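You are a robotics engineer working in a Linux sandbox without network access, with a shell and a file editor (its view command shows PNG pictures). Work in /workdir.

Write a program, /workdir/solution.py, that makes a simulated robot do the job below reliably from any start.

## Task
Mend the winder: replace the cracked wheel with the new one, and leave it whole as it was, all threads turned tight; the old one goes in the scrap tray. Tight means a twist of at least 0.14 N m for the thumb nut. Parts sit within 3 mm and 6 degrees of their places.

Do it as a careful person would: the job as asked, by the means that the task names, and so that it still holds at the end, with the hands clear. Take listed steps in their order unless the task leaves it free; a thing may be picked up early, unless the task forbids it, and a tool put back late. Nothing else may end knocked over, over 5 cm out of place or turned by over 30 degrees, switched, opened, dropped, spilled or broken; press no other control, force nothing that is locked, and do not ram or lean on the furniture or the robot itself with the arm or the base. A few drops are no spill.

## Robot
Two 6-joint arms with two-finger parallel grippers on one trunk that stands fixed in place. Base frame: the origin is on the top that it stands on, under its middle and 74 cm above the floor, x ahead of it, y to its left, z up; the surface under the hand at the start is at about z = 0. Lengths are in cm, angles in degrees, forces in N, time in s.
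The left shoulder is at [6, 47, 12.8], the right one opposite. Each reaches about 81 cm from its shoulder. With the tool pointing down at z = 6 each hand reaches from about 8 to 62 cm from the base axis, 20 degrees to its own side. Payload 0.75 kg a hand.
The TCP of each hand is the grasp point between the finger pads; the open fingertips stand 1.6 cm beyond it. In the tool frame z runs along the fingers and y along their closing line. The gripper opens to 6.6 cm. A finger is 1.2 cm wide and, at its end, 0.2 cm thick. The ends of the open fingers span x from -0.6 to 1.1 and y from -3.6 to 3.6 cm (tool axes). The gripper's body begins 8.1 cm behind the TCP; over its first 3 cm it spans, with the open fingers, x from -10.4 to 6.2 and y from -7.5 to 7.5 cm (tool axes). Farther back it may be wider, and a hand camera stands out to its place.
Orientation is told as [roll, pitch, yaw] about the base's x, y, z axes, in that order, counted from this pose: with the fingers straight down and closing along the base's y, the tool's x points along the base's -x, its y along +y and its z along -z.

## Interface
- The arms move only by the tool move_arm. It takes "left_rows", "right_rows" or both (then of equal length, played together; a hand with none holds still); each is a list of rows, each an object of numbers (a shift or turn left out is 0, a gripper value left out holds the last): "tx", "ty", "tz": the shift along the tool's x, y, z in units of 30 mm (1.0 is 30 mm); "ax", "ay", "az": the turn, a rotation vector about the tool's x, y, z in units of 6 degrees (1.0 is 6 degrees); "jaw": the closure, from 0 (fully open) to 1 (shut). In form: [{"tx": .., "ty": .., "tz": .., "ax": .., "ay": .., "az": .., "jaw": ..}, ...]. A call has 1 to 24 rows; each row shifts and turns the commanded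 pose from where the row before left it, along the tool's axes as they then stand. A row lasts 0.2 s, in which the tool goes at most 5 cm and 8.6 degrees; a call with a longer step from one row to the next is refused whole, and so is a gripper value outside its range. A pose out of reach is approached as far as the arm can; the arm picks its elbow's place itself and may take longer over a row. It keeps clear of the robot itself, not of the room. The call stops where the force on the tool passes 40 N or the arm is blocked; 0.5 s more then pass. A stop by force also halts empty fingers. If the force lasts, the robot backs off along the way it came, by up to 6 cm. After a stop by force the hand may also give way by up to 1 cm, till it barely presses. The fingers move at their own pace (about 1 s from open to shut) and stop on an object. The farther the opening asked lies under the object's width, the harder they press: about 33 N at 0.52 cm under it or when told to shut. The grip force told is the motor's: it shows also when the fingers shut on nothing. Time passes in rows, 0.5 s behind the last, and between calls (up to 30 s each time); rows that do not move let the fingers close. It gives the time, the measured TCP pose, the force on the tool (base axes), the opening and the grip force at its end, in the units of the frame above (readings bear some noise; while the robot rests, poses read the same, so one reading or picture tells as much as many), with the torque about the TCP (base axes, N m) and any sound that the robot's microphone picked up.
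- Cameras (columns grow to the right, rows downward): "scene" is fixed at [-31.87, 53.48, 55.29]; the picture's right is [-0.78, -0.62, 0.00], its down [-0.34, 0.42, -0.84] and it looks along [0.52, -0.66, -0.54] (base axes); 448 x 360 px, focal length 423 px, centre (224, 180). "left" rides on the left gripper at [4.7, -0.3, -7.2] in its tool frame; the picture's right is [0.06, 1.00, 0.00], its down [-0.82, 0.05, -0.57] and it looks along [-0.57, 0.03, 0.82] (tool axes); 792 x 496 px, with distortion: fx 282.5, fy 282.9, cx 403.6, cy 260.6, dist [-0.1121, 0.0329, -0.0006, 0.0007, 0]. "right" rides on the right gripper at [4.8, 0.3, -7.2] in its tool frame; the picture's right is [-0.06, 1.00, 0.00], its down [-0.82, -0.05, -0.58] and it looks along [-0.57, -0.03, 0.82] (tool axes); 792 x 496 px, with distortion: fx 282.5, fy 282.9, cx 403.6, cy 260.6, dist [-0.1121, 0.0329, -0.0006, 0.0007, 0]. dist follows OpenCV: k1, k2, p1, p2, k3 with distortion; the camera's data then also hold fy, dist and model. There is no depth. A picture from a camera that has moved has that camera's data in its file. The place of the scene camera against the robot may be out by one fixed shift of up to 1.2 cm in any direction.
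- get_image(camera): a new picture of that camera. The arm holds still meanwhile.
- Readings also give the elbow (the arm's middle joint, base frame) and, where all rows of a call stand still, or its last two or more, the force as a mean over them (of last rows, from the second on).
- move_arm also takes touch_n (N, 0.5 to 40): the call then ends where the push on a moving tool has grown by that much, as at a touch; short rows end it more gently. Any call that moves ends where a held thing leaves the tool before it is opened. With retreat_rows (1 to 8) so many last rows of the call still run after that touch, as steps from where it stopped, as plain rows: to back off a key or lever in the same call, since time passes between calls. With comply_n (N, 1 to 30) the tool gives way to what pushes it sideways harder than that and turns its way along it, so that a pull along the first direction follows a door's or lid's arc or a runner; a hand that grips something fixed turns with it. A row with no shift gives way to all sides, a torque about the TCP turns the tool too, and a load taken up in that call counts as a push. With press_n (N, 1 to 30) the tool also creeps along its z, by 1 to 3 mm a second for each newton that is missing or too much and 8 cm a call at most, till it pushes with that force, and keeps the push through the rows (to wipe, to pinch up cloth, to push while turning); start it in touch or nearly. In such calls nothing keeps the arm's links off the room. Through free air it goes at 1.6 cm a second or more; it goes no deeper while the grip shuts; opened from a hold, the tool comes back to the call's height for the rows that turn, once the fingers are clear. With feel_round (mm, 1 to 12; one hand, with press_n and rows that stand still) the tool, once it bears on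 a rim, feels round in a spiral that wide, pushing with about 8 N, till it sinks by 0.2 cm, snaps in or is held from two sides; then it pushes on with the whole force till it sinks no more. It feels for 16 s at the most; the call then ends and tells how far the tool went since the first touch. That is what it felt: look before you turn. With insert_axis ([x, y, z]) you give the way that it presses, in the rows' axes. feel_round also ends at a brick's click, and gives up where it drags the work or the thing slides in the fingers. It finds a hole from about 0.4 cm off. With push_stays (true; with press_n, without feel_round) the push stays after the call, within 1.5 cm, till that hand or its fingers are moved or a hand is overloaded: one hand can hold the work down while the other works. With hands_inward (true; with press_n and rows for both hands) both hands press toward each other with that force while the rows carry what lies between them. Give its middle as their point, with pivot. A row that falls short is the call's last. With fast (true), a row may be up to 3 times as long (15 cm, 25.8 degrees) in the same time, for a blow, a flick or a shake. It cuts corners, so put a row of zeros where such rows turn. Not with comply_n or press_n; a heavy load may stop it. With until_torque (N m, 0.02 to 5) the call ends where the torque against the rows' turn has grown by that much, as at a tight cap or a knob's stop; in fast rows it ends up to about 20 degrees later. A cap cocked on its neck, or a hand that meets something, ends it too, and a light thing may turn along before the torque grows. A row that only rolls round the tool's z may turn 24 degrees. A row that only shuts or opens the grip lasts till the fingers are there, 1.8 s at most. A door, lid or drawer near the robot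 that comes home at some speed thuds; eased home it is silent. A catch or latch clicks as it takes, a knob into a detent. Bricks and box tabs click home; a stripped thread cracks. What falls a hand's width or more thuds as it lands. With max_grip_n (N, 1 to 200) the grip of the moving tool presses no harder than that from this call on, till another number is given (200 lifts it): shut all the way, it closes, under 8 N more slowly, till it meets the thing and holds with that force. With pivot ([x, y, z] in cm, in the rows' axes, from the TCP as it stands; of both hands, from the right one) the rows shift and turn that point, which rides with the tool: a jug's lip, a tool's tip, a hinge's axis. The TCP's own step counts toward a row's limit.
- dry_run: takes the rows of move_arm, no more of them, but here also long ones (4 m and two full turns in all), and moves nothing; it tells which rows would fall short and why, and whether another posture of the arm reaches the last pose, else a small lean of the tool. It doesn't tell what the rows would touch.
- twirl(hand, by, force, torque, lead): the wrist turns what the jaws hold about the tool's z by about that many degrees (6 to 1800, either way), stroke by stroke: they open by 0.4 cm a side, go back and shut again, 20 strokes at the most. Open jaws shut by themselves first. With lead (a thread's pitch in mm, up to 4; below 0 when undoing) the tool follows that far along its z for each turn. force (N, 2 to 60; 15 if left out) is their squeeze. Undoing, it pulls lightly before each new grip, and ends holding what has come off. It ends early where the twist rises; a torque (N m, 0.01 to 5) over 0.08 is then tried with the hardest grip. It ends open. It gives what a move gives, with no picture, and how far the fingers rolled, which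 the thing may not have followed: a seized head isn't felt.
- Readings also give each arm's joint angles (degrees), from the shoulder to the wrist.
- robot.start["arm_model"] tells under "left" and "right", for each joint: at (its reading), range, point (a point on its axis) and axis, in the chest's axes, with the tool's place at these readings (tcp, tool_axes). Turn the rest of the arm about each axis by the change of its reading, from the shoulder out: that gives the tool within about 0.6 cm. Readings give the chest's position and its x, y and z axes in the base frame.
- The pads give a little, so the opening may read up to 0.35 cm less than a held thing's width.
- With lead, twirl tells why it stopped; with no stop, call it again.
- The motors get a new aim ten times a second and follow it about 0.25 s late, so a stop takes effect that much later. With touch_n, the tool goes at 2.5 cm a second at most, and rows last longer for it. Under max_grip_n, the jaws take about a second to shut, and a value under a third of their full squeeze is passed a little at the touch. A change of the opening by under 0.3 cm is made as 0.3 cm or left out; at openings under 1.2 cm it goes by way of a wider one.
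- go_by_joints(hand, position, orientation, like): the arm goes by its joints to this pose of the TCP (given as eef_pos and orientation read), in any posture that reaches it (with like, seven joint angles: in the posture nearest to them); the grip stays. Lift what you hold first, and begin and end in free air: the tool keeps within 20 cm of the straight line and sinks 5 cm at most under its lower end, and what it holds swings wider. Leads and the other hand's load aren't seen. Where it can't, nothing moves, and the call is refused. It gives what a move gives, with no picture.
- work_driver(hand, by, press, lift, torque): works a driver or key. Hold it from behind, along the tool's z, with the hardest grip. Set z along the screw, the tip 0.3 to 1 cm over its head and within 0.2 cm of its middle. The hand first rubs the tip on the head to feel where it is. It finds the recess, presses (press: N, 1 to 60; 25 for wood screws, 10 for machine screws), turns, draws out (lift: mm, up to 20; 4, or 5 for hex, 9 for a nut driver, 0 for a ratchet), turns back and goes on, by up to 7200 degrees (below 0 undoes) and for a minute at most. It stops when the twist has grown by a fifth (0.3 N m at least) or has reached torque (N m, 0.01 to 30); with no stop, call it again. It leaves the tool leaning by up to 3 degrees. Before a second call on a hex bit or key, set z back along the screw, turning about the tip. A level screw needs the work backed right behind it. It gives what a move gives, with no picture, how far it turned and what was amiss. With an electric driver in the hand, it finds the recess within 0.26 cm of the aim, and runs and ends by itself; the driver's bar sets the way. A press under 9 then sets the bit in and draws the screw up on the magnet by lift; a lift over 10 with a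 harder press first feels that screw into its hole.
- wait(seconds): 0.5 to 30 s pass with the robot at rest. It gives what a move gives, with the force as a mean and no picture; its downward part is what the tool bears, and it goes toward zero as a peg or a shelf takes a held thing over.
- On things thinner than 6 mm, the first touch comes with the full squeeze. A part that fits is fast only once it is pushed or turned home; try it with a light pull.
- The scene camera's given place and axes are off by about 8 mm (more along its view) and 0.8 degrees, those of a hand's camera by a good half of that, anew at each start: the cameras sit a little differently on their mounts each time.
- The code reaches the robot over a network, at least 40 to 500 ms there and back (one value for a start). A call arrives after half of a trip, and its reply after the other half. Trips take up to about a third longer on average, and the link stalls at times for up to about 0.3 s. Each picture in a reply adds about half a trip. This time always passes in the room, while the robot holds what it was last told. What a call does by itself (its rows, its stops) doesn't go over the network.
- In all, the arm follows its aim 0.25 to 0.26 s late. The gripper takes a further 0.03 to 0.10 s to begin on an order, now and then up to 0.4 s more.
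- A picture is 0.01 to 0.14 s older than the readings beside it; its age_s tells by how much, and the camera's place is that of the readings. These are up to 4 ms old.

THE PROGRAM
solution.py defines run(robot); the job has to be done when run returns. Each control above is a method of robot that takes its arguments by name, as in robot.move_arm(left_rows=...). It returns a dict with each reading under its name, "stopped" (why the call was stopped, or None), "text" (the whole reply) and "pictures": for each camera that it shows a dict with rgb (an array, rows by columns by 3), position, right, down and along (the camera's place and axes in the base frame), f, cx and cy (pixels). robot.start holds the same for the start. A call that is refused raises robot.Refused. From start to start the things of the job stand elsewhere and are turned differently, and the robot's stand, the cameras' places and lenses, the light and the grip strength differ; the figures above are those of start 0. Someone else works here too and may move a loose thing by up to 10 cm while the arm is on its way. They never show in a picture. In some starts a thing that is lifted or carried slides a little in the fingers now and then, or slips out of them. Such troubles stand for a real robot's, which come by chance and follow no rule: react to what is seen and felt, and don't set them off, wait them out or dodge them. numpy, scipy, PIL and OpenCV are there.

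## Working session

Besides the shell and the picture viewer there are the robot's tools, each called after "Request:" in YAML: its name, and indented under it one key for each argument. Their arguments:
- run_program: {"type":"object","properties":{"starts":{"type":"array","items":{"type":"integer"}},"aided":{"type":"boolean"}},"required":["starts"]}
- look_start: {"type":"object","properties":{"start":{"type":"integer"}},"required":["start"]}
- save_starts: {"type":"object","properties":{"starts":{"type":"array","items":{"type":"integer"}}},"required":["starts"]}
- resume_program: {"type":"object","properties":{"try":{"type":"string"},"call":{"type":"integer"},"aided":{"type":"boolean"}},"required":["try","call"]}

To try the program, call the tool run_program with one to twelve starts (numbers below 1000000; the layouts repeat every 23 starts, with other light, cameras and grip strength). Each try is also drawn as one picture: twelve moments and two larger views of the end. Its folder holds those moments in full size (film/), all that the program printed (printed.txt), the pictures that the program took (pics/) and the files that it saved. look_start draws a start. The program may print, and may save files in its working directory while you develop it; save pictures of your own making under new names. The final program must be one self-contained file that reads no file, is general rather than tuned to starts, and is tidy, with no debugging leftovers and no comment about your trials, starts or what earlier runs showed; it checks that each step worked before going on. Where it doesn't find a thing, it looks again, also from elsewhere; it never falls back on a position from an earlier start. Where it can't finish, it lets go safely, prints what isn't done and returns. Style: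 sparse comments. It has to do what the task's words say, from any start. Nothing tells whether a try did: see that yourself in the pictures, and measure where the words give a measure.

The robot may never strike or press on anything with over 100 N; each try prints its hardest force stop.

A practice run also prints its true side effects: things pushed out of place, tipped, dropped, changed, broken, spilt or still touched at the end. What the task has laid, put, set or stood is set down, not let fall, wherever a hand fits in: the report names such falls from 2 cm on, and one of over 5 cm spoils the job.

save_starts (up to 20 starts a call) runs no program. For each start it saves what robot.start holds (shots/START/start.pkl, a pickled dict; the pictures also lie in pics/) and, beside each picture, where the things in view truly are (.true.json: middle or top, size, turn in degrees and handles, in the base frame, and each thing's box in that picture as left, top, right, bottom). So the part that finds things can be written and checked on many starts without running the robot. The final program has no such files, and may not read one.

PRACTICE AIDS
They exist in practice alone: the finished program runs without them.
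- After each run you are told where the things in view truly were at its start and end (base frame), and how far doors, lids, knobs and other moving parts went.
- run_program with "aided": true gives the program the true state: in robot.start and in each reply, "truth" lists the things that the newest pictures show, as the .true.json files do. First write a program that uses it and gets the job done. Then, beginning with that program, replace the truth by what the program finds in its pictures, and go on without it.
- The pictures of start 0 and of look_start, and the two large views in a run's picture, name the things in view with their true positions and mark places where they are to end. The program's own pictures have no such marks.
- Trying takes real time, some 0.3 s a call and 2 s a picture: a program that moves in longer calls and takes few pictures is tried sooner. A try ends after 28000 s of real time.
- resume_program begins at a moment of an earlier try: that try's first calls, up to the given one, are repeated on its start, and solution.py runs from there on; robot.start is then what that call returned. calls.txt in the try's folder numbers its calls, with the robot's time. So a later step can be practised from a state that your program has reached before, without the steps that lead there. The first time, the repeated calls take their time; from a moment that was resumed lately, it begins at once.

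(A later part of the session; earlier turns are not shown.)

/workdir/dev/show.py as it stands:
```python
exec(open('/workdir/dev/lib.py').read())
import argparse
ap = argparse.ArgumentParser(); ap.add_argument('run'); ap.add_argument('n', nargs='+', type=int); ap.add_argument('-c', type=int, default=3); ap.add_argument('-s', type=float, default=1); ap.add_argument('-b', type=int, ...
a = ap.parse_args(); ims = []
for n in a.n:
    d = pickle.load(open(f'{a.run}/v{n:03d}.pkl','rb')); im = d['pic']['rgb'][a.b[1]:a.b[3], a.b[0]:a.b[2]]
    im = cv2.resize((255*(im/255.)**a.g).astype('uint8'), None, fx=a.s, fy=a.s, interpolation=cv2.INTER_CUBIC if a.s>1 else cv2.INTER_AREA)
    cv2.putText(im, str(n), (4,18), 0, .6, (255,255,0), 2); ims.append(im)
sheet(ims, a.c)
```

```bash
cd /workdir; cat dev/t1.py; python dev/show.py runs/015_start0 3 6 9 12 15 18 21 24 27 -c 3 -s .6; ls runs/015_start0 | head -80 | tr '\n' ' '
```

```text
def tr(a, *names): log([(t['name'], t['centre'], t['yaw'], t['tilt'], t['foot_top_z']) for t in a.truth if t['name'] in names and 'centre' in t])
def run(robot):
    L, R, W = setup(robot)
    L.move(hand((26, 30, 27), 0)); a = R; c = W[:3, 3]; y = yaw_of(W) + 90
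    a.move(hand((24, -10, 22), y)); a.move(hand(c + (0, 0, 13), y)); locate(a, W, wide=True)
    a.jaws(3.9)
    a.settle(hand(c + (0, 0, 10.5), y)); locate(a, W)
    z = 8.3
    for k in range(14):
        a.move(hand(c + (0, 0, z), y + 90)) if k else None
        a.settle(hand(c + (0, 0, z), y), tries=2)
        a.jaws(0, 25)
        for m in range(4 if k == 0 else 1):
            n = 4 if k == 0 else 1
            a.move(hand(c + (0, 0, z + .05*(m+1)/n), y + 170*(m+1)/n), free=False)
        a.move(hand(c + (0, 0, z + .6), y + 170), free=False)
        v = a.look(); tr(a, 'thumb nut', 'crank', 'bobbin winder'); t = truth(a, 'thumb nut')
        if a.T[2, 3] > z + .4: break
        a.move(hand(c + (0, 0, z + .05), y + 170), free=False)
        a.jaws(3.9); z = t['foot_top_z'][1] + .5
    a.move(hand(c + (0, 0, 13), y + 170)); a.look(); tr(a, 'thumb nut', 'crank', 'bobbin winder')
calls.txt film film.png log.txt pics printed.txt solution.py v001.pkl v002.pkl v003.pkl v004.pkl v005.pkl v006.pkl v007.pkl v008.pkl v009.pkl v010.pkl v011.pkl v012.pkl v013.pkl v014.pkl v015.pkl v016.pkl v017.pkl v018.pkl v019.pkl v020.pkl v021.pkl v022.pkl v023.pkl v024.pkl v025.pkl v026.pkl v027.pkl v028.pkl v029.pkl v030.pkl v031.pkl v032.pkl v033.pkl v034.pkl v035.pkl v036.pkl v037.pkl v038.pkl v039.pkl v040.pkl v041.pkl v042.pkl v043.pkl v044.pkl v045.pkl v046.pkl v047.pkl v048.pkl v049.pkl v050.pkl v051.pkl v052.pkl v053.pkl v054.pkl v055.pkl v056.pkl 
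```

View /workdir/pics/m.png

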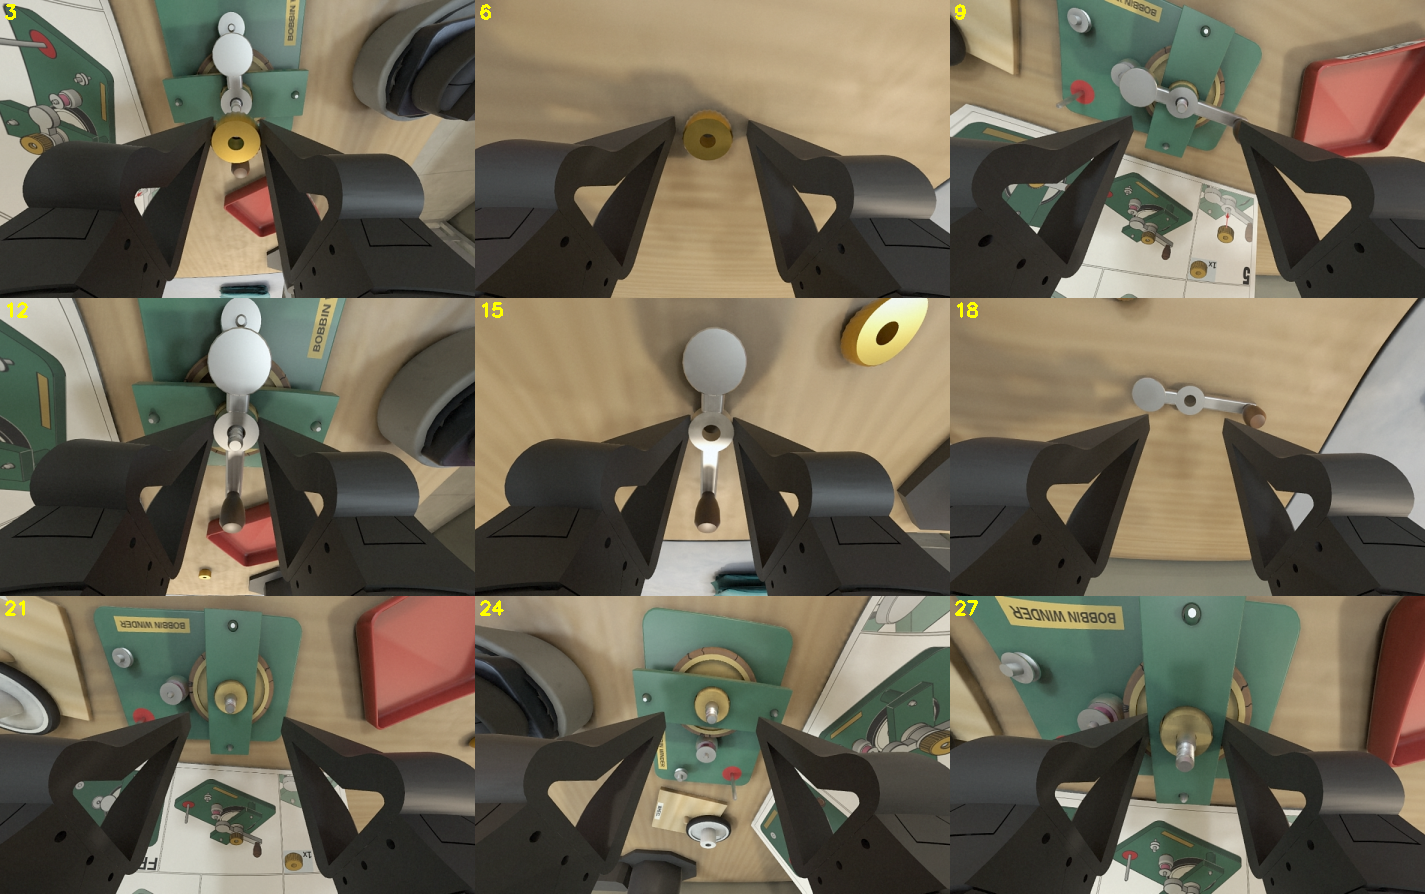

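```bash
cd /workdir; for s in 0 4 27; do echo == $s; grep -E "^(REP|lean)" runs/016_start$s/log.txt | cut -c1-75 | awk '{printf "%s %s Mt%s Mz%s | ", $2,$3,$5,$7} END{print ""}'; done; for s in 4 20; do echo == $s; grep -vE "^   " runs/015_start$s/log.txt | cut -c1-170 | tail -8; tail -3 runs/015_start$s/printed.txt | cut -c1-200; done
```

```text
== 0
0  Mt Mz | -20 -20.0 Mt0.08 Mz-0.08 | -19 -19.9 Mt0.421 Mz-0.42 | -18 -18.7 Mt0.41 Mz-0.41 | -17 -17.8 Mt0.39 Mz-0.39 | -16 -16.5 Mt0.39 Mz-0.39 | -14 -14.8 Mt0.36 Mz-0.36 | -12 -12.5 Mt0.34 Mz-0.34 | -10 -10.4 Mt0.31 Mz-0.31 | -6 -6.4 Mt0.299 Mz-0.3 | -2 -2.5 Mt0.26 Mz-0.26 | 5 4.8 Mt0.179 Mz-0.18 | 12 11.9 Mt0.159 Mz-0.16 | 20 19.9 Mt0.12 Mz-0.12 | 12 11.9 Mt-0.12 Mz0.12 | 5 5.3 Mt-0.17 Mz0.17 | 0 0.6 Mt-0.26 Mz0.26 | -4 -3.4 Mt-0.27 Mz0.27 | -8 -7.5 Mt-0.32 Mz0.32 | -11 -10.3 Mt-0.37 Mz0.37 | -14 -13.5 Mt-0.24 Mz0.24 | -17 -16.5 Mt-0.3 Mz0.3 | -20 -19.6 Mt-0.33 Mz0.33 | -23 -22.4 Mt-0.37 Mz0.37 | 20 20.0 Mt0.05 Mz-0.05 | 19 19.5 Mt-0.38 Mz0.38 | 18 18.9 Mt-0.36 Mz0.36 | 17 17.8 Mt-0.36 Mz0.36 | 15 15.5 Mt-0.39 Mz0.39 | 13 13.6 Mt-0.39 Mz0.39 | 10 11.1 Mt-0.54 Mz0.54 | 7 7.9 Mt-0.42 Mz0.42 | 4 4.6 Mt-0.39 Mz0.39 | 0 0.7 Mt-0.33 Mz0.33 | -5 -4.3 Mt-0.37 Mz0.37 | -10 -9.3 Mt-0.47 Mz0.47 | -15 -14.2 Mt-0.5 Mz0.5 | 
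== 4
17  Mt Mz | -20 -20.2 Mt-0.114 Mz0.12 | -19 -19.8 Mt0.27 Mz-0.32 | -18 -18.9 Mt0.433 Mz-0.4 | -17 -17.9 Mt0.299 Mz-0.39 | -16 -16.6 Mt0.391 Mz-0.37 | -14 -14.6 Mt0.338 Mz-0.39 | -12 -12.7 Mt0.42 Mz-0.4 | -10 -10.5 Mt0.367 Mz-0.38 | -6 -6.7 Mt0.345 Mz-0.33 | -2 -2.2 Mt0.224 Mz-0.3 | 5 4.3 Mt0.235 Mz-0.24 | 12 11.8 Mt0.122 Mz-0.13 | 20 19.9 Mt0.004 Mz-0.09 | 12 11.9 Mt-0.004 Mz0.12 | 5 5.3 Mt-0.198 Mz0.25 | 0 0.2 Mt-0.23 Mz0.31 | -4 -3.3 Mt-0.26 Mz0.31 | -8 -7.5 Mt-0.269 Mz0.36 | -11 -10.6 Mt-0.236 Mz0.32 | -14 -13.4 Mt-0.417 Mz0.44 | -17 -16.5 Mt-0.31 Mz0.4 | -20 -19.4 Mt-0.377 Mz0.4 | -23 -22.3 Mt-0.397 Mz0.46 | 20 20.1 Mt0.141 Mz-0.1 | 19 19.6 Mt-0.301 Mz0.29 | 18 18.7 Mt-0.425 Mz0.5 | 17 17.7 Mt-0.281 Mz0.4 | 15 15.9 Mt-0.38 Mz0.43 | 13 13.9 Mt-0.369 Mz0.43 | 10 10.6 Mt-0.259 Mz0.34 | 7 7.7 Mt-0.295 Mz0.35 | 4 4.6 Mt-0.382 Mz0.43 | 0 0.9 Mt-0.453 Mz0.5 | -5 -4.2 Mt-0.468 Mz0.51 | -10 -8.8 Mt-0.393 Mz0.44 | -15 -14.1 Mt-0.281 Mz0.35 | 
== 27
17  Mt Mz | -20 -20.0 Mt0.056 Mz-0.08 | -19 -19.1 Mt0.425 Mz-0.37 | -18 -18.7 Mt0.449 Mz-0.43 | -17 -17.4 Mt0.514 Mz-0.48 | -16 -16.6 Mt0.479 Mz-0.45 | -14 -14.6 Mt0.357 Mz-0.42 | -12 -12.4 Mt0.336 Mz-0.41 | -10 -10.2 Mt0.318 Mz-0.42 | -6 -6.4 Mt0.242 Mz-0.35 | -2 -2.6 Mt0.388 Mz-0.35 | 5 4.9 Mt0.145 Mz-0.21 | 12 11.8 Mt0.142 Mz-0.2 | 20 20.0 Mt0.139 Mz-0.15 | 12 12.1 Mt-0.037 Mz0.14 | 5 5.3 Mt-0.12 Mz0.17 | 0 0.7 Mt-0.158 Mz0.23 | -4 -3.3 Mt-0.23 Mz0.28 | -8 -7.6 Mt-0.197 Mz0.31 | -11 -10.3 Mt-0.223 Mz0.32 | -14 -13.3 Mt-0.241 Mz0.34 | -17 -16.3 Mt-0.316 Mz0.36 | -20 -19.4 Mt-0.383 Mz0.4 | -23 -22.4 Mt-0.24 Mz0.34 | 20 19.9 Mt-0.074 Mz0.1 | 19 19.7 Mt-0.413 Mz0.42 | 18 18.5 Mt-0.25 Mz0.37 | 17 17.6 Mt-0.271 Mz0.34 | 15 15.8 Mt-0.366 Mz0.44 | 13 13.9 Mt-0.36 Mz0.42 | 10 10.6 Mt-0.238 Mz0.3 | 7 7.5 Mt-0.292 Mz0.34 | 4 4.8 Mt-0.248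 Mz0.31 | 0 1.0 Mt-0.487 Mz0.53 | -5 -4.0 Mt-0.442 Mz0.5 | -10 -9.1 Mt-0.335 Mz0.39 | -15 -14.2 Mt-0.311 Mz0.37 | 
== 4
WHEEL
refit 0.02 [12.65  4.76] -83.27557354345248
[('bobbin winder', [18.3, 15.3, 3.8], -124.0, 0, [0.0, 7.6]), ('cracked wheel', [20.0, 17.8, 3.5], -123.0, 0, [1.8, 5.3])]
[('cracked wheel', [20.0, 17.8, 3.5], -123.0, 0, [1.8, 5.3])]
touch False -1.322585057174794
[('cracked wheel', [20.0, 17.8, 3.5], -123.0, 0, [1.8, 5.3])]
refit 0.02 [12.48  4.52] -82.20277080283537
END
== 20
WHEEL
refit 0.09 [13.84 -0.82] -64.19840178208918
[('bobbin winder', [15.7, -5.9, 3.8], -57.0, 0, [0.0, 7.6]), ('cracked wheel', [14.1, -3.4, 3.5], -55.0, 0, [1.8, 5.3])]
[('cracked wheel', [14.1, -3.4, 3.5], -55.0, 0, [1.8, 5.3])]
touch False -1.1358145603385958
[('cracked wheel', [14.1, -3.4, 3.5], -55.0, 0, [1.8, 5.3])]
refit 0.15 [13.66 -1.17] -62.90709131039134
END
```

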